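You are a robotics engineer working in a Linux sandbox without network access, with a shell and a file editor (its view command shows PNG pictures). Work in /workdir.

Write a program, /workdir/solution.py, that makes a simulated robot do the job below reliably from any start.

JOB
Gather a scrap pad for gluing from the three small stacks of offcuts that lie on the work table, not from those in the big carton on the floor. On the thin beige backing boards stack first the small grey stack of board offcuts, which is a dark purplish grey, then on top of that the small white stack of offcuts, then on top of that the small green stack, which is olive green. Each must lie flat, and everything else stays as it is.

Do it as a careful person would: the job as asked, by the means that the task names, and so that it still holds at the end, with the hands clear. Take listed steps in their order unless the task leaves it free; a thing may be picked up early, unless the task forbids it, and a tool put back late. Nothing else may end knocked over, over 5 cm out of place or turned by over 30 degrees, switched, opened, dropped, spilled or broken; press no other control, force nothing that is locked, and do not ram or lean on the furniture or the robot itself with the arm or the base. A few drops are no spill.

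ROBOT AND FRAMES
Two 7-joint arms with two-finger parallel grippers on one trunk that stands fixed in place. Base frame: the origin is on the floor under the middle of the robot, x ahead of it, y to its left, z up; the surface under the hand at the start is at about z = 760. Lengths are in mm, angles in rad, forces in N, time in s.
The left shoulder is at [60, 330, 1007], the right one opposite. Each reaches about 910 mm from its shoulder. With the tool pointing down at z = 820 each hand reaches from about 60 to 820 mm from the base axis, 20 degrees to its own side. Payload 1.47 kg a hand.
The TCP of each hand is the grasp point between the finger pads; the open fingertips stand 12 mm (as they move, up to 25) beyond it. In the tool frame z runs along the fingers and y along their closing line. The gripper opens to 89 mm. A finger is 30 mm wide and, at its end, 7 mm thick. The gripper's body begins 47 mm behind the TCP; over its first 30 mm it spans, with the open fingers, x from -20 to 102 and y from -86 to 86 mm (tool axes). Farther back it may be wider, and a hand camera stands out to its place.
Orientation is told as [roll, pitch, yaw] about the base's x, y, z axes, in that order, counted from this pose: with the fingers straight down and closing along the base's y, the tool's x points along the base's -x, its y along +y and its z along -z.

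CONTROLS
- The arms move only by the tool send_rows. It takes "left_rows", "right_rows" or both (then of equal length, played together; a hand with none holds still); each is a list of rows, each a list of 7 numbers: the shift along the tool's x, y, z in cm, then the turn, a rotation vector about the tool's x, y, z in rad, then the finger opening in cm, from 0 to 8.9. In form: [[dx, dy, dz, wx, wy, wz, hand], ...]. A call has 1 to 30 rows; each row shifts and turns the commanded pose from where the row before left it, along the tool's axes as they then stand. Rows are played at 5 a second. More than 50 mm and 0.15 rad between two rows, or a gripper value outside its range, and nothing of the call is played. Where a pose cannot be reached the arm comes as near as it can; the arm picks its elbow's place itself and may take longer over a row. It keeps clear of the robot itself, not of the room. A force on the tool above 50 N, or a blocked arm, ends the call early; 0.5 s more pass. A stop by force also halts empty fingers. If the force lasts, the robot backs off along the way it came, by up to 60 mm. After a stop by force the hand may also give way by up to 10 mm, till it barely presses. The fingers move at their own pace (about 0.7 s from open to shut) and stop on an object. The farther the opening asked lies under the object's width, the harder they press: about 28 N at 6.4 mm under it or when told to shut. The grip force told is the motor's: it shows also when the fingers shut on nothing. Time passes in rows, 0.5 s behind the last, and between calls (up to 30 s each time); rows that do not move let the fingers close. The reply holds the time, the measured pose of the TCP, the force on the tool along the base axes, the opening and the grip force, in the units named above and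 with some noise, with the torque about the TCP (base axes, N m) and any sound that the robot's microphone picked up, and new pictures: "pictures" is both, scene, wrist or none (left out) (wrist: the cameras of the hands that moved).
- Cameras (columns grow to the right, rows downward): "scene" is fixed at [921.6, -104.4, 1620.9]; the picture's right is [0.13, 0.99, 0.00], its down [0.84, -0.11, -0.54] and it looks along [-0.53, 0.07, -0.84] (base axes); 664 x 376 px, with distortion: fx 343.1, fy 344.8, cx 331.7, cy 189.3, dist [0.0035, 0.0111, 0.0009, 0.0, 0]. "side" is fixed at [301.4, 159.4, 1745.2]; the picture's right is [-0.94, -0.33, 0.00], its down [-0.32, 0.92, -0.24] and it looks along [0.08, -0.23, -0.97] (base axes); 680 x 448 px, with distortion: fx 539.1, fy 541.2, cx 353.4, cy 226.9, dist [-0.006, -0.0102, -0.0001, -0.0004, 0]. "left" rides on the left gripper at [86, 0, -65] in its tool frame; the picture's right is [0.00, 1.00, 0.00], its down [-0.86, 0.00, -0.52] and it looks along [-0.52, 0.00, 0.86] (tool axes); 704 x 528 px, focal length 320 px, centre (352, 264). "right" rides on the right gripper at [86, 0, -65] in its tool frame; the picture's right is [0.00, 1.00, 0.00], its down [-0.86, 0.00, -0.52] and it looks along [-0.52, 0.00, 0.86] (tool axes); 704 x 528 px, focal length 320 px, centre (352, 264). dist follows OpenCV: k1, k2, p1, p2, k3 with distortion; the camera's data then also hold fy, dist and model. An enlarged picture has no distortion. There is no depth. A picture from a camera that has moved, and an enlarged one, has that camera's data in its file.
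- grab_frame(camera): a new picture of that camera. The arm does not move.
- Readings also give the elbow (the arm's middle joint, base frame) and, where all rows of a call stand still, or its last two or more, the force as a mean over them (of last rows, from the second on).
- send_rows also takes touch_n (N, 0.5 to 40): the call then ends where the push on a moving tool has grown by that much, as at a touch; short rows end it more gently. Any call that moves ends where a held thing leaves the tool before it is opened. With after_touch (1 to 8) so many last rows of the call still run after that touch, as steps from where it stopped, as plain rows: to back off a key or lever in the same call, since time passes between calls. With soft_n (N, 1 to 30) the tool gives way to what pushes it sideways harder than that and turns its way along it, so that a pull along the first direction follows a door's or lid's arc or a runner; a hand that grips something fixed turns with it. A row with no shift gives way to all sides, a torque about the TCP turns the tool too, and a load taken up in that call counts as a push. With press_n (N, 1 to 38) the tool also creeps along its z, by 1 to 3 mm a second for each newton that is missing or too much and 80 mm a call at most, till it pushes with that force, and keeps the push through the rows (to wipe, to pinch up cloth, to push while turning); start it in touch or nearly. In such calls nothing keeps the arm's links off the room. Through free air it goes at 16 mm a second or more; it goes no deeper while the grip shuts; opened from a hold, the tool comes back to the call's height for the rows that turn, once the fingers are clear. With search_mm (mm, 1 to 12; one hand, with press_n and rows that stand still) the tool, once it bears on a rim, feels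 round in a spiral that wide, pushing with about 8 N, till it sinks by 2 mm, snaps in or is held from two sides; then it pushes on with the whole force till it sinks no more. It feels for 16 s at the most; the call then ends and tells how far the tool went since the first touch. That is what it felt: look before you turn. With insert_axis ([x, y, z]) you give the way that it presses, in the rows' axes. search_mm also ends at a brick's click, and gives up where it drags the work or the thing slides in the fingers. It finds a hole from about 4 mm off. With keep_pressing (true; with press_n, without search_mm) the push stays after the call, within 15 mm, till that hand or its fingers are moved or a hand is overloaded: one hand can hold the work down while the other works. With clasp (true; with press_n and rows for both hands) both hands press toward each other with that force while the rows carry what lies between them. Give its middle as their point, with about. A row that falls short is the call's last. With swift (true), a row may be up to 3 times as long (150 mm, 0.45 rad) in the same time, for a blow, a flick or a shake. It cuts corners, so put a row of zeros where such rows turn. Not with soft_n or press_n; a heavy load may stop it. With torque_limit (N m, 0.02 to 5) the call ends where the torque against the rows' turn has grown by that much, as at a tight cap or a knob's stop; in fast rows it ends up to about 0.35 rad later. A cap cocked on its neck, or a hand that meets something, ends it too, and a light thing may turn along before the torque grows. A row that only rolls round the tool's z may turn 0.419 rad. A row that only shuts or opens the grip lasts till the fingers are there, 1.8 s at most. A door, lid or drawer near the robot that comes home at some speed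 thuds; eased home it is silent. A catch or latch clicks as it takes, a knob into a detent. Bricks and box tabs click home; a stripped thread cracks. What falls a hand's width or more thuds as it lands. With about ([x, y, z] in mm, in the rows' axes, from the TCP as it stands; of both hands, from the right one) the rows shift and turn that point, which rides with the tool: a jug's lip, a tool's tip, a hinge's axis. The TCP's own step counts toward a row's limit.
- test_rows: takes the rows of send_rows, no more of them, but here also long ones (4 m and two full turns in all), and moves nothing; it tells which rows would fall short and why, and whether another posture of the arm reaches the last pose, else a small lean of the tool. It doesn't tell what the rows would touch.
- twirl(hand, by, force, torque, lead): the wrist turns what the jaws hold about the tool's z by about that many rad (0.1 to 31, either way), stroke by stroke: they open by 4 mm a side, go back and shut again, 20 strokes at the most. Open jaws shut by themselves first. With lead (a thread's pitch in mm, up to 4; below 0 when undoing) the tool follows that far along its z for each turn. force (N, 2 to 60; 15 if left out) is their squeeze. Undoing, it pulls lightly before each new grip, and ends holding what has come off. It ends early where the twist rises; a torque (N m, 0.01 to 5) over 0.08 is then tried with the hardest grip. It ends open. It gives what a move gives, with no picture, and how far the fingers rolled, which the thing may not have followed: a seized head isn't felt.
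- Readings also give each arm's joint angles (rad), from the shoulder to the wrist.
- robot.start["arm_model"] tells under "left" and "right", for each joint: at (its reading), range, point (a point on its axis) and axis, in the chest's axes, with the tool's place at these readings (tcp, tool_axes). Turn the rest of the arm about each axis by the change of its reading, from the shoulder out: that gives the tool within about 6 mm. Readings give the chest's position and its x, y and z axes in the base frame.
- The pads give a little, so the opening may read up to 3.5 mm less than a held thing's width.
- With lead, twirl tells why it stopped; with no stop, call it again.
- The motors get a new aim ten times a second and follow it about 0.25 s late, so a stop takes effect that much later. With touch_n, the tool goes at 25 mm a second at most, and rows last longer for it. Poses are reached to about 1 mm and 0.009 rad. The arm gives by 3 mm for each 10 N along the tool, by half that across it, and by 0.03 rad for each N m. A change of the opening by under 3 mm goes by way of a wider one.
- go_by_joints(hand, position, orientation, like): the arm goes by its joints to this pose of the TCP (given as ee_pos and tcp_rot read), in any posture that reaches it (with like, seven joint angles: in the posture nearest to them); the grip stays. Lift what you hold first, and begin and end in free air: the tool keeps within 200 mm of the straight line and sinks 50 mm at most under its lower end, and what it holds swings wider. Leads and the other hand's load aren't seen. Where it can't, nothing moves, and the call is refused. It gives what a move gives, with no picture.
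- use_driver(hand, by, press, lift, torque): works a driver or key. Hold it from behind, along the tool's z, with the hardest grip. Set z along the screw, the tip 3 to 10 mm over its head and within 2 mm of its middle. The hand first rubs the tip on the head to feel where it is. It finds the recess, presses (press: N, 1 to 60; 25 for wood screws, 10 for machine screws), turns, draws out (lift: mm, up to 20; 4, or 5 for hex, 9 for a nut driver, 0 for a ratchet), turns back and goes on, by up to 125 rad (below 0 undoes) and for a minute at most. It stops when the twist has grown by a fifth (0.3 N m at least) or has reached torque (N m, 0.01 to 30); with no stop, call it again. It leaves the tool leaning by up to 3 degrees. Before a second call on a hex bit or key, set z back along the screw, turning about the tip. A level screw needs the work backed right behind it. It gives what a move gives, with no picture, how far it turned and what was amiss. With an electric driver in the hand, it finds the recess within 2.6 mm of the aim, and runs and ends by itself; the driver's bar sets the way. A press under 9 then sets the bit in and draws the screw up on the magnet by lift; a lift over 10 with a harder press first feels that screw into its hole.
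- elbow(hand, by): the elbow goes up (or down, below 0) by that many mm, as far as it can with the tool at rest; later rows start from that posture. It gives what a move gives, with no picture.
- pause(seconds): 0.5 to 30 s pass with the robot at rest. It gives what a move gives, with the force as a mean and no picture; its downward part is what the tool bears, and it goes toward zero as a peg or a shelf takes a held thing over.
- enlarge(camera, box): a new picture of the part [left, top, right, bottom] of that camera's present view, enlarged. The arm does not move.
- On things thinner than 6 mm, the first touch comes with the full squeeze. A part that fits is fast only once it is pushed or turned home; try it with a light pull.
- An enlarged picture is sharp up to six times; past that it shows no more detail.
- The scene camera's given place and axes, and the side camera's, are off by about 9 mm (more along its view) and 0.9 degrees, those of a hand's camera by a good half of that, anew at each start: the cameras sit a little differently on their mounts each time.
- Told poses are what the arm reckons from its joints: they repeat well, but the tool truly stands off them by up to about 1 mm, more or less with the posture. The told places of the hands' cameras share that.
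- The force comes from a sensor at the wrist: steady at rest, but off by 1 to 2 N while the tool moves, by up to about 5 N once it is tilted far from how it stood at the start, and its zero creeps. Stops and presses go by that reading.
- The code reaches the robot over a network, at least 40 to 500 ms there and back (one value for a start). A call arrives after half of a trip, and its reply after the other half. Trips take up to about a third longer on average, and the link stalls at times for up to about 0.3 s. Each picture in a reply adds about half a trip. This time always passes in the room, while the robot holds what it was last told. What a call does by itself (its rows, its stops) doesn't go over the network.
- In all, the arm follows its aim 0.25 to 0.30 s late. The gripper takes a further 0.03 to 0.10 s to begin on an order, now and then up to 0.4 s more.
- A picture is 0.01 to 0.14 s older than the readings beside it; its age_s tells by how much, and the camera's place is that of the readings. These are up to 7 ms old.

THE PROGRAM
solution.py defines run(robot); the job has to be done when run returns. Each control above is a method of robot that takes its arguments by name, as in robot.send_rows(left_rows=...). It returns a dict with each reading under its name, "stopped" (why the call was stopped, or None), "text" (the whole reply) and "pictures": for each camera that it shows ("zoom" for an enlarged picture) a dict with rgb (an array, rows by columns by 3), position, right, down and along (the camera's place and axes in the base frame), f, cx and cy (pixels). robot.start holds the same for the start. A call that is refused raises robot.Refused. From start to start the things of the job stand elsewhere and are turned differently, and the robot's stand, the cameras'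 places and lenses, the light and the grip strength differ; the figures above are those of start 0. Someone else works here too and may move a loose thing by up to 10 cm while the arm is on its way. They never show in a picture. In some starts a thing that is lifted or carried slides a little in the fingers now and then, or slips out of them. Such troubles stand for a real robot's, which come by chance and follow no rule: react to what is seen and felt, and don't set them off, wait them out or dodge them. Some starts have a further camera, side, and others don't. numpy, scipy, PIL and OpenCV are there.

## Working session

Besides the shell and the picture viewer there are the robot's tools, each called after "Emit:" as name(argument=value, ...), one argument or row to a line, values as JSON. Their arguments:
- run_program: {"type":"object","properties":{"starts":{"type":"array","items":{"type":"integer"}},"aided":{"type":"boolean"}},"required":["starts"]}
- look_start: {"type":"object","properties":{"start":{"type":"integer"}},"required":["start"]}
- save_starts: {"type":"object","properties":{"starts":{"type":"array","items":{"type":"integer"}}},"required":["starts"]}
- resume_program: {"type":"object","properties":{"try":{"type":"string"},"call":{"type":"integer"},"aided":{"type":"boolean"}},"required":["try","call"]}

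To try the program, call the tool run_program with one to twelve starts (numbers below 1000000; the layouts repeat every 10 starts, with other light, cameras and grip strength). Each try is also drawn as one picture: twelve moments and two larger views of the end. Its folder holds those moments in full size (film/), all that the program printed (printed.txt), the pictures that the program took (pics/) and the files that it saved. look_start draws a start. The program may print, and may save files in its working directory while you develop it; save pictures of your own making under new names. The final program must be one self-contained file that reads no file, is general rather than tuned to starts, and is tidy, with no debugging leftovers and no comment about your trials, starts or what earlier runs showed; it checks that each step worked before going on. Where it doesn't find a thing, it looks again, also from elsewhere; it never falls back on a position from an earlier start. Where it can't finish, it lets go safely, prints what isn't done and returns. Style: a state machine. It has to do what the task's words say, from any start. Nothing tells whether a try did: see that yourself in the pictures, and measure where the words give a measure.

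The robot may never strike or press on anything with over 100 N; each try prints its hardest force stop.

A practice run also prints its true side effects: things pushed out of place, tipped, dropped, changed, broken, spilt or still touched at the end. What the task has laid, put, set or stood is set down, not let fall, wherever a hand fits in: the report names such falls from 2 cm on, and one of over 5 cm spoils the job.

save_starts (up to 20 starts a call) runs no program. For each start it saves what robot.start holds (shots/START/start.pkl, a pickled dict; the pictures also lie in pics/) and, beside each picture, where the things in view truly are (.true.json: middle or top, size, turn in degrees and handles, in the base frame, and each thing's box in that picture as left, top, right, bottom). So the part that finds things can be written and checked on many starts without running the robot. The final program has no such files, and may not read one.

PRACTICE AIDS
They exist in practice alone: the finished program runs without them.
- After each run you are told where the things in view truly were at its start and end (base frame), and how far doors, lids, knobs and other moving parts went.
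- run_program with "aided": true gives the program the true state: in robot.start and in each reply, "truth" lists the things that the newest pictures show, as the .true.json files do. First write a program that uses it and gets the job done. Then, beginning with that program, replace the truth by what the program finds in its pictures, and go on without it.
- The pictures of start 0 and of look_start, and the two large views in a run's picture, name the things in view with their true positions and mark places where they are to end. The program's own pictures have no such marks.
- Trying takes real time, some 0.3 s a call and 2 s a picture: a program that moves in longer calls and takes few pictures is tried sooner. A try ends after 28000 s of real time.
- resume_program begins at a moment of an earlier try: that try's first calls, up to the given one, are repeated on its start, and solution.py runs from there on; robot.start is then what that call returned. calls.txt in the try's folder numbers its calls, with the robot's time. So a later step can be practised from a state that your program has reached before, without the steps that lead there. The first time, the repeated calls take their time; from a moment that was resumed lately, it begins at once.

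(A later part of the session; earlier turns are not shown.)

Emit:
run_program(
  starts=[200,201,202,203,204],
  aided=false,
)

```text
start 200: the program ran to its end; ended at 171 s after 99 calls; force stops 0; side effects: none; picture: runs/014_start200/film.png
truly, at the start (base frame, mm): grey board offcut stack middle [456.0, -208.0, 771.0], turned 15.0 degrees; backing board stack middle [665.0, -176.0, 765.0], turned -99.0 degrees; white offcut stack middle [335.0, 111.0, 773.0], turned -179.0 degrees; green offcut stack middle [417.0, -7.0, 771.0], turned 0.0 degrees; key middle [484.0, -275.0, 771.0], turned to 0.0 degrees (shut 0.0, open 40.0); key middle [489.0, -275.0, 768.0], turned to 0.0 degrees (shut 0.0, open 60.0); key middle [495.0, -277.0, 765.0], turned to 0.0 degrees (shut 0.0, open 80.0); white tape roll middle [571.0, -359.0, 821.0], turned -90.0 degrees; key middle [499.0, -281.0, 762.0], turned to 0.0 degrees (shut 0.0, open 100.0); paper clip middle [423.0, -290.0, 761.0], turned -150.0 degrees; key bunch middle [468.0, -345.0, 768.0], turned -108.0 degrees; black type box lid middle [596.0, -362.0, 800.0], turned -89.0 degrees; white paper slip middle [416.0, -346.0, 760.0], its own corners [[388.0, -315.0, 760.0], [375.0, -349.0, 760.0], [444.0, -377.0, 760.0], [458.0, -343.0, 760.0]], 100% lying open; red bottle cap middle [420.0, -388.0, 767.0], turned -90.0 degrees; black rag middle [310.0, -278.0, 772.0], its own corners [[241.0, -325.0, 763.0], [381.0, -321.0, 764.0], [374.0, -230.0, 761.0], [237.0, -239.0, 757.0]], 67% lying open; black type box middle [596.0, -362.0, 785.0], turned -89.0 degrees
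truly, at the end (base frame, mm): grey board offcut stack middle [667.0, -176.0, 781.0], turned -9.0 degrees; backing board stack middle [665.0, -176.0, 765.0], turned -99.0 degrees; white offcut stack middle [667.0, -175.0, 805.0], turned 171.0 degrees; green offcut stack middle [663.0, -175.0, 829.0], turned -98.0 degrees; pink invoice sheet 01251 middle [342.0, 396.0, 784.0], its own corners [[267.0, 556.0, 785.0], [172.0, 363.0, 765.0], [417.0, 236.0, 785.0], [515.0, 429.0, 783.0]], 100% lying open; red rag middle [278.0, -383.0, 770.0], its own corners [[264.0, -312.0, 762.0], [270.0, -454.0, 762.0], [299.0, -449.0, 765.0], [297.0, -317.0, 766.0]], 68% lying open; flowered rag middle [352.0, -397.0, 759.0], its own corners [[313.0, -313.0, 767.0], [308.0, -446.0, 707.0], [385.0, -444.0, 698.0], [386.0, -313.0, 763.0]], 55% lying open; yellow invoice sheet 01251 middle [359.0, 296.0, 784.0], its own corners [[250.0, 434.0, 784.0], [198.0, 225.0, 777.0], [468.0, 158.0, 785.0], [520.0, 367.0, 785.0]], 100% lying open; pink invoice sheet 01252 middle [350.0, 566.0, 784.0], its own corners [[210.0, 673.0, 780.0], [212.0, 457.0, 779.0], [491.0, 459.0, 785.0], [489.0, 675.0, 785.0]], 100% lying open; red bottle cap middle [420.0, -388.0, 767.0], turned -90.0 degrees; pink invoice sheet 01253 middle [390.0, 562.0, 784.0], its own corners [[249.0, 667.0, 784.0], [253.0, 452.0, 784.0], [531.0, 456.0, 784.0], [528.0, 672.0, 784.0]], 100% lying open; pink invoice sheet 01254 middle [393.0, 563.0, 784.0], its own corners [[251.0, 668.0, 784.0], [256.0, 452.0, 784.0], [535.0, 458.0, 784.0], [530.0, 674.0, 784.0]], 100% lying open; pink invoice sheet 01255 middle [394.0, 564.0, 784.0], its own corners [[252.0, 669.0, 784.0], [257.0, 453.0, 784.0], [536.0, 459.0, 784.0], [531.0,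 675.0, 784.0]], 100% lying open; pink invoice sheet 01256 middle [395.0, 563.0, 783.0], its own corners [[253.0, 667.0, 783.0], [258.0, 451.0, 783.0], [537.0, 459.0, 783.0], [532.0, 675.0, 783.0]], 100% lying open; yellow invoice sheet 01252 middle [390.0, 292.0, 784.0], its own corners [[258.0, 409.0, 784.0], [243.0, 194.0, 784.0], [522.0, 174.0, 784.0], [537.0, 390.0, 784.0]], 100% lying open; yellow invoice sheet 01253 middle [389.0, 290.0, 784.0], its own corners [[259.0, 409.0, 784.0], [241.0, 193.0, 784.0], [519.0, 171.0, 784.0], [537.0, 386.0, 784.0]], 100% lying open
truly, parts that move: key turns from 0 (shut) to 40 (open) degrees: 0 at the start, 0 to 0 on the way, 0 at the end; key turns from 0 (shut) to 60 (open) degrees: 0 at the start, 0 to 0 on the way, 0 at the end; key turns from 0 (shut) to 80 (open) degrees: 0 at the start, 0 to 0 on the way, 0 at the end; key turns from 0 (shut) to 100 (open) degrees: 0 at the start, 0 to 0 on the way, 0 at the end; blue case lid turns from 0 (shut) to 110 (open) degrees: -0 at the start, -0 to -0 on the way, -0 at the end
The grey stack lies on the pad.
The white stack lies on the pad.
The green stack lies on the pad.

start 201: the program ran to its end; ended at 181 s after 99 calls; force stops 0; side effects: none; picture: runs/014_start201/film.png
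truly, at the start (base frame, mm): grey board offcut stack middle [470.0, -1.0, 771.0], turned 169.0 degrees; backing board stack middle [670.0, -142.0, 765.0], turned -92.0 degrees; white offcut stack middle [394.0, 121.0, 773.0], turned 179.0 degrees; green offcut stack middle [601.0, 144.0, 771.0], turned -117.0 degrees; black rag middle [410.0, -228.0, 772.0], its own corners [[341.0, -275.0, 763.0], [481.0, -271.0, 764.0], [474.0, -180.0, 761.0], [337.0, -189.0, 757.0]], 67% lying open; yellow invoice sheet 01251 middle [459.0, 346.0, 784.0], its own corners [[350.0, 484.0, 784.0], [298.0, 275.0, 777.0], [568.0, 208.0, 785.0], [620.0, 417.0, 785.0]], 100% lying open; yellow invoice sheet 01256 middle [489.0, 337.0, 783.0], its own corners [[361.0, 458.0, 783.0], [340.0, 243.0, 783.0], [618.0, 216.0, 783.0], [638.0, 431.0, 783.0]], 100% lying open; yellow invoice sheet 01255 middle [488.0, 338.0, 783.0], its own corners [[359.0, 458.0, 783.0], [340.0, 243.0, 783.0], [618.0, 218.0, 783.0], [636.0, 433.0, 783.0]], 100% lying open; yellow invoice sheet 01254 middle [489.0, 339.0, 784.0], its own corners [[360.0, 459.0, 784.0], [340.0, 244.0, 784.0], [618.0, 218.0, 784.0], [638.0, 434.0, 784.0]], 100% lying open; yellow invoice sheet 01253 middle [489.0, 340.0, 784.0], its own corners [[359.0, 459.0, 784.0], [341.0, 243.0, 784.0], [619.0, 221.0, 784.0], [637.0, 436.0, 784.0]], 100% lying open; yellow invoice sheet 01252 middle [490.0, 342.0, 784.0], its own corners [[358.0, 459.0, 784.0], [343.0, 244.0, 784.0], [622.0, 224.0, 784.0], [637.0, 440.0, 784.0]], 100% lying open; banded yellow invoice bundle 01257 middle [488.0, 337.0, 777.0], turned -96.0 degrees; paper clip middle [523.0, -240.0, 761.0], turned -150.0 degrees; banded yellow invoice bundle 01401 middle [489.0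, 338.0, 766.0], turned -96.0 degrees; key middle [584.0, -225.0, 771.0], turned to 0.0 degrees (shut 0.0, open 40.0); key middle [589.0, -225.0, 768.0], turned to 0.0 degrees (shut 0.0, open 60.0)
truly, at the end (base frame, mm): grey board offcut stack middle [668.0, -141.0, 781.0], turned 177.0 degrees; backing board stack middle [670.0, -142.0, 765.0], turned -92.0 degrees; white offcut stack middle [671.0, -141.0, 805.0], turned 177.0 degrees; green offcut stack middle [672.0, -142.0, 829.0], turned -92.0 degrees; pink invoice sheet 01251 middle [442.0, 446.0, 784.0], its own corners [[367.0, 606.0, 785.0], [272.0, 413.0, 765.0], [517.0, 286.0, 785.0], [615.0, 479.0, 783.0]], 100% lying open; red rag middle [378.0, -333.0, 770.0], its own corners [[364.0, -262.0, 762.0], [370.0, -404.0, 762.0], [399.0, -399.0, 765.0], [397.0, -267.0, 766.0]], 68% lying open; yellow invoice sheet 01251 middle [459.0, 346.0, 784.0], its own corners [[350.0, 484.0, 784.0], [298.0, 275.0, 777.0], [568.0, 208.0, 785.0], [620.0, 417.0, 785.0]], 100% lying open; yellow invoice sheet 01252 middle [490.0, 342.0, 784.0], its own corners [[358.0, 459.0, 784.0], [343.0, 244.0, 784.0], [622.0, 224.0, 784.0], [637.0, 440.0, 784.0]], 100% lying open; yellow invoice sheet 01253 middle [489.0, 340.0, 784.0], its own corners [[359.0, 459.0, 784.0], [341.0, 243.0, 784.0], [619.0, 221.0, 784.0], [637.0, 436.0, 784.0]], 100% lying open; yellow invoice sheet 01254 middle [489.0, 339.0, 784.0], its own corners [[360.0, 459.0, 784.0], [340.0, 244.0, 784.0], [618.0, 218.0, 784.0], [638.0, 434.0, 784.0]], 100% lying open; yellow invoice sheet 01255 middle [488.0, 338.0, 783.0], its own corners [[359.0, 458.0, 783.0], [340.0, 243.0, 783.0], [618.0, 218.0, 783.0], [636.0, 433.0, 783.0]], 100% lying open; yellow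 invoice sheet 01256 middle [489.0, 337.0, 783.0], its own corners [[361.0, 458.0, 783.0], [340.0, 243.0, 783.0], [618.0, 216.0, 783.0], [638.0, 431.0, 783.0]], 100% lying open; flowered rag middle [452.0, -347.0, 759.0], its own corners [[413.0, -263.0, 767.0], [408.0, -396.0, 707.0], [485.0, -394.0, 698.0], [487.0, -263.0, 763.0]], 55% lying open; banded yellow invoice bundle 01257 middle [488.0, 337.0, 777.0], turned -96.0 degrees; banded yellow invoice bundle 01401 middle [489.0, 338.0, 766.0], turned -96.0 degrees; pink invoice sheet 01252 middle [450.0, 616.0, 784.0], its own corners [[310.0, 723.0, 780.0], [312.0, 507.0, 779.0], [591.0, 509.0, 785.0], [589.0, 725.0, 785.0]], 100% lying open
truly, parts that move: key turns from 0 (shut) to 40 (open) degrees: 0 at the start, 0 to 0 on the way, 0 at the end; key turns from 0 (shut) to 60 (open) degrees: 0 at the start, 0 to 0 on the way, 0 at the end; key turns from 0 (shut) to 80 (open) degrees: 0 at the start, 0 to 0 on the way, 0 at the end; key turns from 0 (shut) to 100 (open) degrees: 0 at the start, 0 to 0 on the way, 0 at the end; blue case lid turns from 0 (shut) to 110 (open) degrees: -0 at the start, -0 to -0 on the way, -0 at the end; key turns from 0 (shut) to 40 (open) degrees: 0 at the start, 0 to 0 on the way, 0 at the end; key turns from 0 (shut) to 60 (open) degrees: 0 at the start, 0 to 0 on the way, 0 at the end
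The grey stack lies on the pad.
The white stack lies on the pad.
The green stack lies on the pad.

start 202: the program ran to its end; ended at 289 s after 161 calls; force stops 0; side effects: none; picture: runs/014_start202/film.png
truly, at the start (base frame, mm): grey board offcut stack middle [446.0, -62.0, 771.0], turned -35.0 degrees; backing board stack middle [874.0, -69.0, 765.0], turned 107.0 degrees; white offcut stack middle [341.0, 108.0, 773.0], turned -5.0 degrees; green offcut stack middle [490.0, 146.0, 771.0], turned -87.0 degrees; yellow invoice sheet 01256 middle [439.0, 337.0, 783.0], its own corners [[311.0, 458.0, 783.0], [290.0, 243.0, 783.0], [568.0, 216.0, 783.0], [588.0, 431.0, 783.0]], 100% lying open; yellow invoice sheet 01255 middle [438.0, 338.0, 783.0], its own corners [[309.0, 458.0, 783.0], [290.0, 243.0, 783.0], [568.0, 218.0, 783.0], [586.0, 433.0, 783.0]], 100% lying open; yellow invoice sheet 01254 middle [439.0, 339.0, 784.0], its own corners [[310.0, 459.0, 784.0], [290.0, 244.0, 784.0], [568.0, 218.0, 784.0], [588.0, 434.0, 784.0]], 100% lying open; yellow invoice sheet 01253 middle [439.0, 340.0, 784.0], its own corners [[309.0, 459.0, 784.0], [291.0, 243.0, 784.0], [569.0, 221.0, 784.0], [587.0, 436.0, 784.0]], 100% lying open; yellow invoice sheet 01252 middle [440.0, 342.0, 784.0], its own corners [[308.0, 459.0, 784.0], [293.0, 244.0, 784.0], [572.0, 224.0, 784.0], [587.0, 440.0, 784.0]], 100% lying open; banded yellow invoice bundle 01257 middle [438.0, 337.0, 777.0], turned -96.0 degrees; black rag middle [360.0, -228.0, 772.0], its own corners [[291.0, -275.0, 763.0], [431.0, -271.0, 764.0], [424.0, -180.0, 761.0], [287.0, -189.0, 757.0]], 67% lying open; yellow invoice sheet 01251 middle [409.0, 346.0, 784.0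], its own corners [[300.0, 484.0, 784.0], [248.0, 275.0, 777.0], [518.0, 208.0, 785.0], [570.0, 417.0, 785.0]], 100% lying open; paper clip middle [473.0, -240.0, 761.0], turned -150.0 degrees; banded yellow invoice bundle 01401 middle [439.0, 338.0, 766.0], turned -96.0 degrees; key middle [534.0, -225.0, 771.0], turned to 0.0 degrees (shut 0.0, open 40.0); key middle [539.0, -225.0, 768.0], turned to 0.0 degrees (shut 0.0, open 60.0)
truly, at the end (base frame, mm): grey board offcut stack middle [875.0, -68.0, 781.0], turned 17.0 degrees; backing board stack middle [874.0, -69.0, 765.0], turned 107.0 degrees; white offcut stack middle [872.0, -68.0, 805.0], turned 18.0 degrees; green offcut stack middle [873.0, -67.0, 829.0], turned -72.0 degrees; pink invoice sheet 01251 middle [392.0, 446.0, 784.0], its own corners [[317.0, 606.0, 785.0], [222.0, 413.0, 765.0], [467.0, 286.0, 785.0], [565.0, 479.0, 783.0]], 100% lying open; yellow invoice sheet 01251 middle [409.0, 346.0, 784.0], its own corners [[300.0, 484.0, 784.0], [248.0, 275.0, 777.0], [518.0, 208.0, 785.0], [570.0, 417.0, 785.0]], 100% lying open; red rag middle [328.0, -333.0, 770.0], its own corners [[314.0, -262.0, 762.0], [320.0, -404.0, 762.0], [349.0, -399.0, 765.0], [347.0, -267.0, 766.0]], 68% lying open; yellow invoice sheet 01252 middle [440.0, 342.0, 784.0], its own corners [[308.0, 459.0, 784.0], [293.0, 244.0, 784.0], [572.0, 224.0, 784.0], [587.0, 440.0, 784.0]], 100% lying open; yellow invoice sheet 01253 middle [439.0, 340.0, 784.0], its own corners [[309.0, 459.0, 784.0], [291.0, 243.0, 784.0], [569.0, 221.0, 784.0], [587.0, 436.0, 784.0]], 100% lying open; yellow invoice sheet 01254 middle [439.0, 339.0, 784.0], its own corners [[310.0, 459.0, 784.0], [290.0, 244.0, 784.0], [568.0, 218.0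, 784.0], [588.0, 434.0, 784.0]], 100% lying open; yellow invoice sheet 01255 middle [438.0, 338.0, 783.0], its own corners [[309.0, 458.0, 783.0], [290.0, 243.0, 783.0], [568.0, 218.0, 783.0], [586.0, 433.0, 783.0]], 100% lying open; yellow invoice sheet 01256 middle [439.0, 337.0, 783.0], its own corners [[311.0, 458.0, 783.0], [290.0, 243.0, 783.0], [568.0, 216.0, 783.0], [588.0, 431.0, 783.0]], 100% lying open; banded yellow invoice bundle 01257 middle [438.0, 337.0, 777.0], turned -96.0 degrees; flowered rag middle [402.0, -347.0, 759.0], its own corners [[363.0, -263.0, 767.0], [358.0, -396.0, 707.0], [435.0, -394.0, 698.0], [437.0, -263.0, 763.0]], 55% lying open; banded yellow invoice bundle 01401 middle [439.0, 338.0, 766.0], turned -96.0 degrees; red bottle cap middle [470.0, -338.0, 767.0], turned -90.0 degrees
truly, parts that move: key turns from 0 (shut) to 40 (open) degrees: 0 at the start, 0 to 0 on the way, 0 at the end; key turns from 0 (shut) to 60 (open) degrees: 0 at the start, 0 to 0 on the way, 0 at the end; key turns from 0 (shut) to 80 (open) degrees: 0 at the start, 0 to 0 on the way, 0 at the end; key turns from 0 (shut) to 100 (open) degrees: 0 at the start, 0 to 0 on the way, 0 at the end; blue case lid turns from 0 (shut) to 110 (open) degrees: -0 at the start, -0 to -0 on the way, -0 at the end; key turns from 0 (shut) to 40 (open) degrees: 0 at the start, 0 to 0 on the way, 0 at the end
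The grey stack slid in the fingers.
The grey stack lies on the pad.
The white stack slipped out of the fingers.
The white stack lies on the pad.
The green stack slipped out of the fingers.
The green stack slid in the fingers.
The green stack lies on the pad.

start 203: the program ran to its end; ended at 178 s after 99 calls; force stops 0; side effects: none; picture: runs/014_start203/film.png
truly, at the start (base frame, mm): grey board offcut stack middle [354.0, -123.0, 771.0], turned -176.0 degrees; backing board stack middle [747.0, -146.0, 765.0], turned 81.0 degrees; white offcut stack middle [361.0, 36.0, 773.0], turned 79.0 degrees; green offcut stack middle [549.0, 87.0, 771.0], turned -60.0 degrees; yellow invoice sheet 01256 middle [439.0, 287.0, 783.0], its own corners [[311.0, 408.0, 783.0], [290.0, 193.0, 783.0], [568.0, 166.0, 783.0], [588.0, 381.0, 783.0]], 100% lying open; yellow invoice sheet 01255 middle [438.0, 288.0, 783.0], its own corners [[309.0, 408.0, 783.0], [290.0, 193.0, 783.0], [568.0, 168.0, 783.0], [586.0, 383.0, 783.0]], 100% lying open; yellow invoice sheet 01254 middle [439.0, 289.0, 784.0], its own corners [[310.0, 409.0, 784.0], [290.0, 194.0, 784.0], [568.0, 168.0, 784.0], [588.0, 384.0, 784.0]], 100% lying open; yellow invoice sheet 01253 middle [439.0, 290.0, 784.0], its own corners [[309.0, 409.0, 784.0], [291.0, 193.0, 784.0], [569.0, 171.0, 784.0], [587.0, 386.0, 784.0]], 100% lying open; yellow invoice sheet 01252 middle [440.0, 292.0, 784.0], its own corners [[308.0, 409.0, 784.0], [293.0, 194.0, 784.0], [572.0, 174.0, 784.0], [587.0, 390.0, 784.0]], 100% lying open; banded yellow invoice bundle 01257 middle [438.0, 287.0, 777.0], turned -96.0 degrees; yellow invoice sheet 01251 middle [409.0, 296.0, 784.0], its own corners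 [[300.0, 434.0, 784.0], [248.0, 225.0, 777.0], [518.0, 158.0, 785.0], [570.0, 367.0, 785.0]], 100% lying open; banded yellow invoice bundle 01401 middle [439.0, 288.0, 766.0], turned -96.0 degrees; black rag middle [360.0, -278.0, 772.0], its own corners [[291.0, -325.0, 763.0], [431.0, -321.0, 764.0], [424.0, -230.0, 761.0], [287.0, -239.0, 757.0]], 67% lying open; paper clip middle [473.0, -290.0, 761.0], turned -150.0 degrees; key middle [534.0, -275.0, 771.0], turned to 0.0 degrees (shut 0.0, open 40.0); key middle [539.0, -275.0, 768.0], turned to 0.0 degrees (shut 0.0, open 60.0)
truly, at the end (base frame, mm): grey board offcut stack middle [745.0, -146.0, 781.0], turned 171.0 degrees; backing board stack middle [747.0, -146.0, 765.0], turned 81.0 degrees; white offcut stack middle [746.0, -146.0, 805.0], turned -9.0 degrees; green offcut stack middle [746.0, -146.0, 829.0], turned -99.0 degrees; pink invoice sheet 01251 middle [392.0, 396.0, 784.0], its own corners [[317.0, 556.0, 785.0], [222.0, 363.0, 765.0], [467.0, 236.0, 785.0], [565.0, 429.0, 783.0]], 100% lying open; red rag middle [328.0, -383.0, 770.0], its own corners [[314.0, -312.0, 762.0], [320.0, -454.0, 762.0], [349.0, -449.0, 765.0], [347.0, -317.0, 766.0]], 68% lying open; flowered rag middle [402.0, -397.0, 759.0], its own corners [[363.0, -313.0, 767.0], [358.0, -446.0, 707.0], [435.0, -444.0, 698.0], [436.0, -313.0, 763.0]], 55% lying open; pink invoice sheet 01252 middle [400.0, 566.0, 784.0], its own corners [[260.0, 673.0, 780.0], [262.0, 457.0, 779.0], [541.0, 459.0, 785.0], [539.0, 675.0, 785.0]], 100% lying open; yellow invoice sheet 01251 middle [409.0, 296.0, 784.0], its own corners [[300.0, 434.0, 784.0], [248.0, 225.0, 777.0], [518.0, 158.0, 785.0], [570.0, 367.0, 785.0]], 100%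 lying open; pink invoice sheet 01253 middle [440.0, 562.0, 784.0], its own corners [[299.0, 667.0, 784.0], [303.0, 452.0, 784.0], [581.0, 456.0, 784.0], [578.0, 672.0, 784.0]], 100% lying open; red bottle cap middle [470.0, -388.0, 767.0], turned -90.0 degrees; pink invoice sheet 01254 middle [443.0, 563.0, 784.0], its own corners [[301.0, 667.0, 784.0], [306.0, 452.0, 784.0], [585.0, 458.0, 784.0], [580.0, 674.0, 784.0]], 100% lying open; black rag middle [360.0, -278.0, 772.0], its own corners [[291.0, -325.0, 763.0], [431.0, -321.0, 764.0], [424.0, -230.0, 761.0], [287.0, -239.0, 757.0]], 67% lying open; yellow invoice sheet 01252 middle [440.0, 292.0, 784.0], its own corners [[308.0, 409.0, 784.0], [293.0, 194.0, 784.0], [572.0, 174.0, 784.0], [587.0, 390.0, 784.0]], 100% lying open; pink invoice sheet 01255 middle [444.0, 564.0, 784.0], its own corners [[302.0, 669.0, 784.0], [307.0, 453.0, 784.0], [586.0, 459.0, 784.0], [581.0, 675.0, 784.0]], 100% lying open; pink invoice sheet 01256 middle [445.0, 563.0, 783.0], its own corners [[303.0, 667.0, 783.0], [308.0, 451.0, 783.0], [587.0, 459.0, 783.0], [582.0, 674.0, 783.0]], 100% lying open
truly, parts that move: key turns from 0 (shut) to 40 (open) degrees: 0 at the start, 0 to 0 on the way, 0 at the end; key turns from 0 (shut) to 60 (open) degrees: 0 at the start, 0 to 0 on the way, 0 at the end; key turns from 0 (shut) to 80 (open) degrees: 0 at the start, 0 to 0 on the way, 0 at the end; key turns from 0 (shut) to 100 (open) degrees: 0 at the start, 0 to 0 on the way, 0 at the end; blue case lid turns from 0 (shut) to 110 (open) degrees: -0 at the start, -0 to -0 on the way, -0 at the end
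The grey stack lies on the pad.
The white stack lies on the pad.
The green stack lies on the pad.

start 204: the program ran to its end; ended at 297 s after 162 calls; force stops 0; side effects: none; picture: runs/014_start204/film.png
truly, at the start (base frame, mm): grey board offcut stack middle [450.0, -180.0, 771.0], turned -90.0 degrees; backing board stack middle [778.0, -136.0, 765.0], turned -94.0 degrees; white offcut stack middle [401.0, 11.0, 773.0], turned 64.0 degrees; green offcut stack middle [574.0, 82.0, 771.0], turned -161.0 degrees; black rag middle [360.0, -278.0, 772.0], its own corners [[291.0, -325.0, 763.0], [432.0, -320.0, 765.0], [422.0, -230.0, 760.0], [287.0, -239.0, 757.0]], 67% lying open; paper clip middle [473.0, -290.0, 761.0], turned -150.0 degrees; key middle [534.0, -275.0, 771.0], turned to 0.0 degrees (shut 0.0, open 40.0); white paper slip middle [466.0, -346.0, 760.0], its own corners [[438.0, -315.0, 760.0], [425.0, -349.0, 760.0], [494.0, -377.0, 760.0], [508.0, -343.0, 760.0]], 100% lying open; key middle [539.0, -275.0, 768.0], turned to 0.0 degrees (shut 0.0, open 60.0); red bottle cap middle [470.0, -388.0, 767.0], turned -90.0 degrees; key bunch middle [518.0, -345.0, 768.0], turned -108.0 degrees; key middle [545.0, -277.0, 765.0], turned to 0.0 degrees (shut 0.0, open 80.0); key middle [549.0, -281.0, 762.0], turned to 0.0 degrees (shut 0.0, open 100.0); white tape roll middle [621.0, -359.0, 821.0], turned -90.0 degrees; red rag middle [328.0, -383.0, 770.0], its own corners [[314.0, -312.0, 762.0], [320.0, -454.0, 762.0], [349.0, -449.0, 765.0], [347.0, -317.0, 766.0]], 68% lying open; flowered rag middle [402.0, -397.0, 759.0], its own corners [[363.0, -313.0, 767.0], [358.0, -446.0, 707.0], [435.0, -444.0, 698.0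], [437.0, -313.0, 763.0]], 55% lying open
truly, at the end (base frame, mm): grey board offcut stack middle [775.0, -136.0, 781.0], turned 176.0 degrees; backing board stack middle [778.0, -136.0, 765.0], turned -94.0 degrees; white offcut stack middle [775.0, -136.0, 805.0], turned -4.0 degrees; green offcut stack middle [776.0, -136.0, 829.0], turned 86.0 degrees; pink invoice sheet 01251 middle [392.0, 396.0, 784.0], its own corners [[317.0, 556.0, 785.0], [222.0, 363.0, 765.0], [467.0, 236.0, 785.0], [565.0, 429.0, 783.0]], 100% lying open; red rag middle [328.0, -383.0, 770.0], its own corners [[314.0, -312.0, 762.0], [320.0, -454.0, 762.0], [349.0, -449.0, 765.0], [347.0, -317.0, 766.0]], 68% lying open; flowered rag middle [402.0, -397.0, 759.0], its own corners [[363.0, -313.0, 767.0], [358.0, -446.0, 707.0], [435.0, -444.0, 698.0], [437.0, -314.0, 763.0]], 55% lying open; pink invoice sheet 01252 middle [400.0, 566.0, 784.0], its own corners [[260.0, 673.0, 780.0], [262.0, 457.0, 779.0], [541.0, 459.0, 785.0], [539.0, 675.0, 785.0]], 100% lying open; yellow invoice sheet 01251 middle [409.0, 296.0, 784.0], its own corners [[300.0, 434.0, 784.0], [248.0, 225.0, 777.0], [518.0, 158.0, 785.0], [570.0, 367.0, 785.0]], 100% lying open; pink invoice sheet 01253 middle [440.0, 562.0, 784.0], its own corners [[299.0, 667.0, 784.0], [303.0, 452.0, 784.0], [581.0, 456.0, 784.0], [578.0, 672.0, 784.0]], 100% lying open; red bottle cap middle [470.0, -388.0, 767.0], turned -90.0 degrees; pink invoice sheet 01254 middle [443.0, 563.0, 784.0], its own corners [[301.0, 667.0, 784.0], [306.0, 452.0, 784.0], [585.0, 458.0, 784.0], [580.0, 674.0, 784.0]], 100% lying open; pink invoice sheet 01255 middle [444.0, 564.0, 784.0], its own corners [[302.0, 669.0, 784.0], [307.0, 453.0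, 784.0], [586.0, 459.0, 784.0], [581.0, 675.0, 784.0]], 100% lying open; yellow invoice sheet 01252 middle [440.0, 292.0, 784.0], its own corners [[308.0, 409.0, 784.0], [293.0, 194.0, 784.0], [572.0, 174.0, 784.0], [587.0, 390.0, 784.0]], 100% lying open; pink invoice sheet 01256 middle [445.0, 563.0, 783.0], its own corners [[303.0, 667.0, 783.0], [308.0, 451.0, 783.0], [587.0, 459.0, 783.0], [582.0, 674.0, 783.0]], 100% lying open; yellow invoice sheet 01253 middle [439.0, 290.0, 784.0], its own corners [[309.0, 409.0, 784.0], [291.0, 193.0, 784.0], [569.0, 171.0, 784.0], [587.0, 386.0, 784.0]], 100% lying open
truly, parts that move: key turns from 0 (shut) to 40 (open) degrees: 0 at the start, 0 to 0 on the way, 0 at the end; key turns from 0 (shut) to 60 (open) degrees: 0 at the start, 0 to 0 on the way, 0 at the end; key turns from 0 (shut) to 80 (open) degrees: 0 at the start, 0 to 0 on the way, 0 at the end; key turns from 0 (shut) to 100 (open) degrees: 0 at the start, 0 to 0 on the way, 0 at the end; blue case lid turns from 0 (shut) to 110 (open) degrees: -0 at the start, -0 to -0 on the way, -0 at the end; key turns from 0 (shut) to 100 (open) degrees: 0 at the start, 0 to 0 on the way, 0 at the end; key turns from 0 (shut) to 80 (open) degrees: 0 at the start, 0 to 0 on the way, 0 at the end
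The grey stack slipped out of the fingers.
The grey stack lies on the pad.
The white stack slipped out of the fingers.
The white stack lies on the pad.
The green stack lies on the pad.
```

```bash
cd /workdir && md5sum solution.py && for d in runs/013_start20* runs/014_start20*; do echo "== $d"; cat $d/printed.txt; done
```

```text
e81308275b435f53301c4103f39b0506  solution.py
== runs/013_start205
The grey stack lies on the pad.
The white stack lies on the pad.
The green stack lies on the pad.
== runs/013_start206
The grey stack is not where it was.
The grey stack lies on the pad.
The white stack lies on the pad.
The green stack lies on the pad.
== runs/013_start207
The grey stack lies on the pad.
The white stack lies on the pad.
The green stack lies on the pad.
== runs/013_start208
The grey stack lies on the pad.
The white stack slipped out of the fingers.
The white stack slid in the fingers.
The white stack lies on the pad.
The green stack lies on the pad.
== runs/013_start209
The grey stack slipped out of the fingers.
The grey stack lies on the pad.
The white stack slid in the fingers.
The white stack lies on the pad.
The green stack slid in the fingers.
The green stack lies on the pad.
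== runs/014_start200
The grey stack lies on the pad.
The white stack lies on the pad.
The green stack lies on the pad.
== runs/014_start201
The grey stack lies on the pad.
The white stack lies on the pad.
The green stack lies on the pad.
== runs/014_start202
The grey stack slid in the fingers.
The grey stack lies on the pad.
The white stack slipped out of the fingers.
The white stack lies on the pad.
The green stack slipped out of the fingers.
The green stack slid in the fingers.
The green stack lies on the pad.
== runs/014_start203
The grey stack lies on the pad.
The white stack lies on the pad.
The green stack lies on the pad.
== runs/014_start204
The grey stack slipped out of the fingers.
The grey stack lies on the pad.
The white stack slipped out of the fingers.
The white stack lies on the pad.
The green stack lies on the pad.
```

View /workdir/runs/014_start202/film.png

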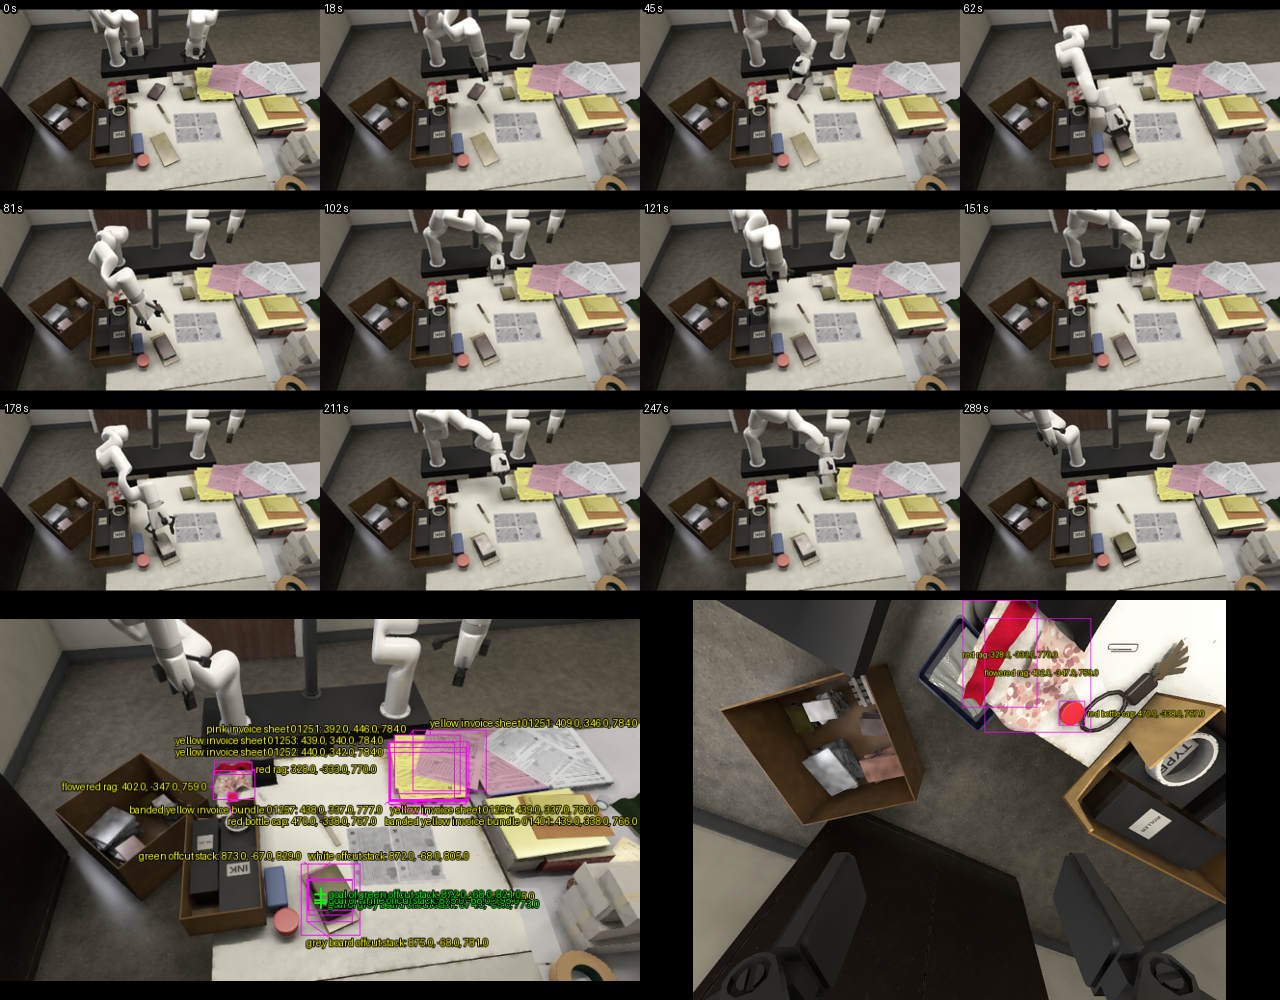

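View /workdir/runs/014_start204/film.png

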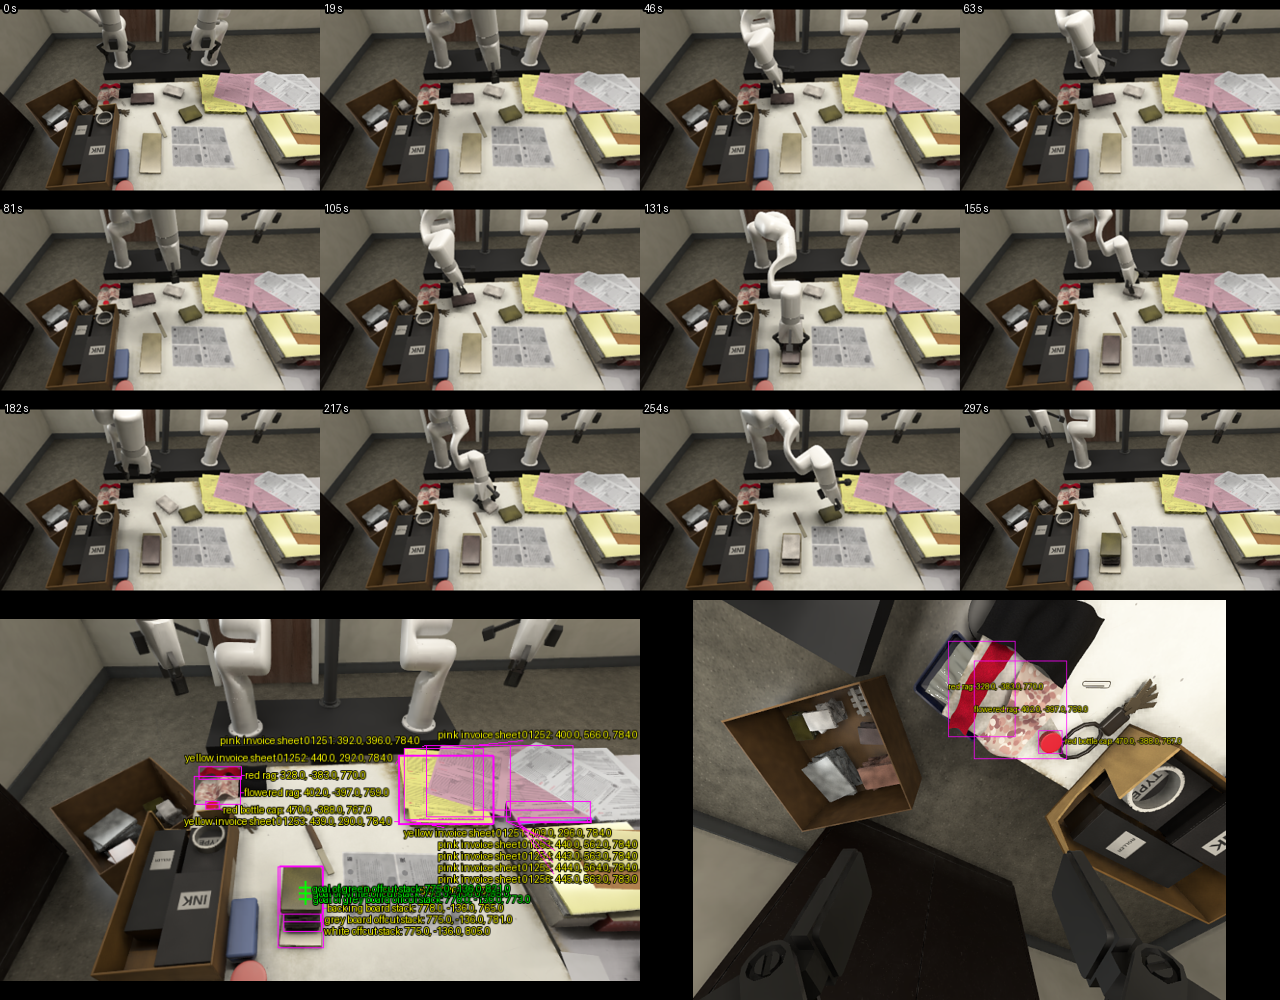

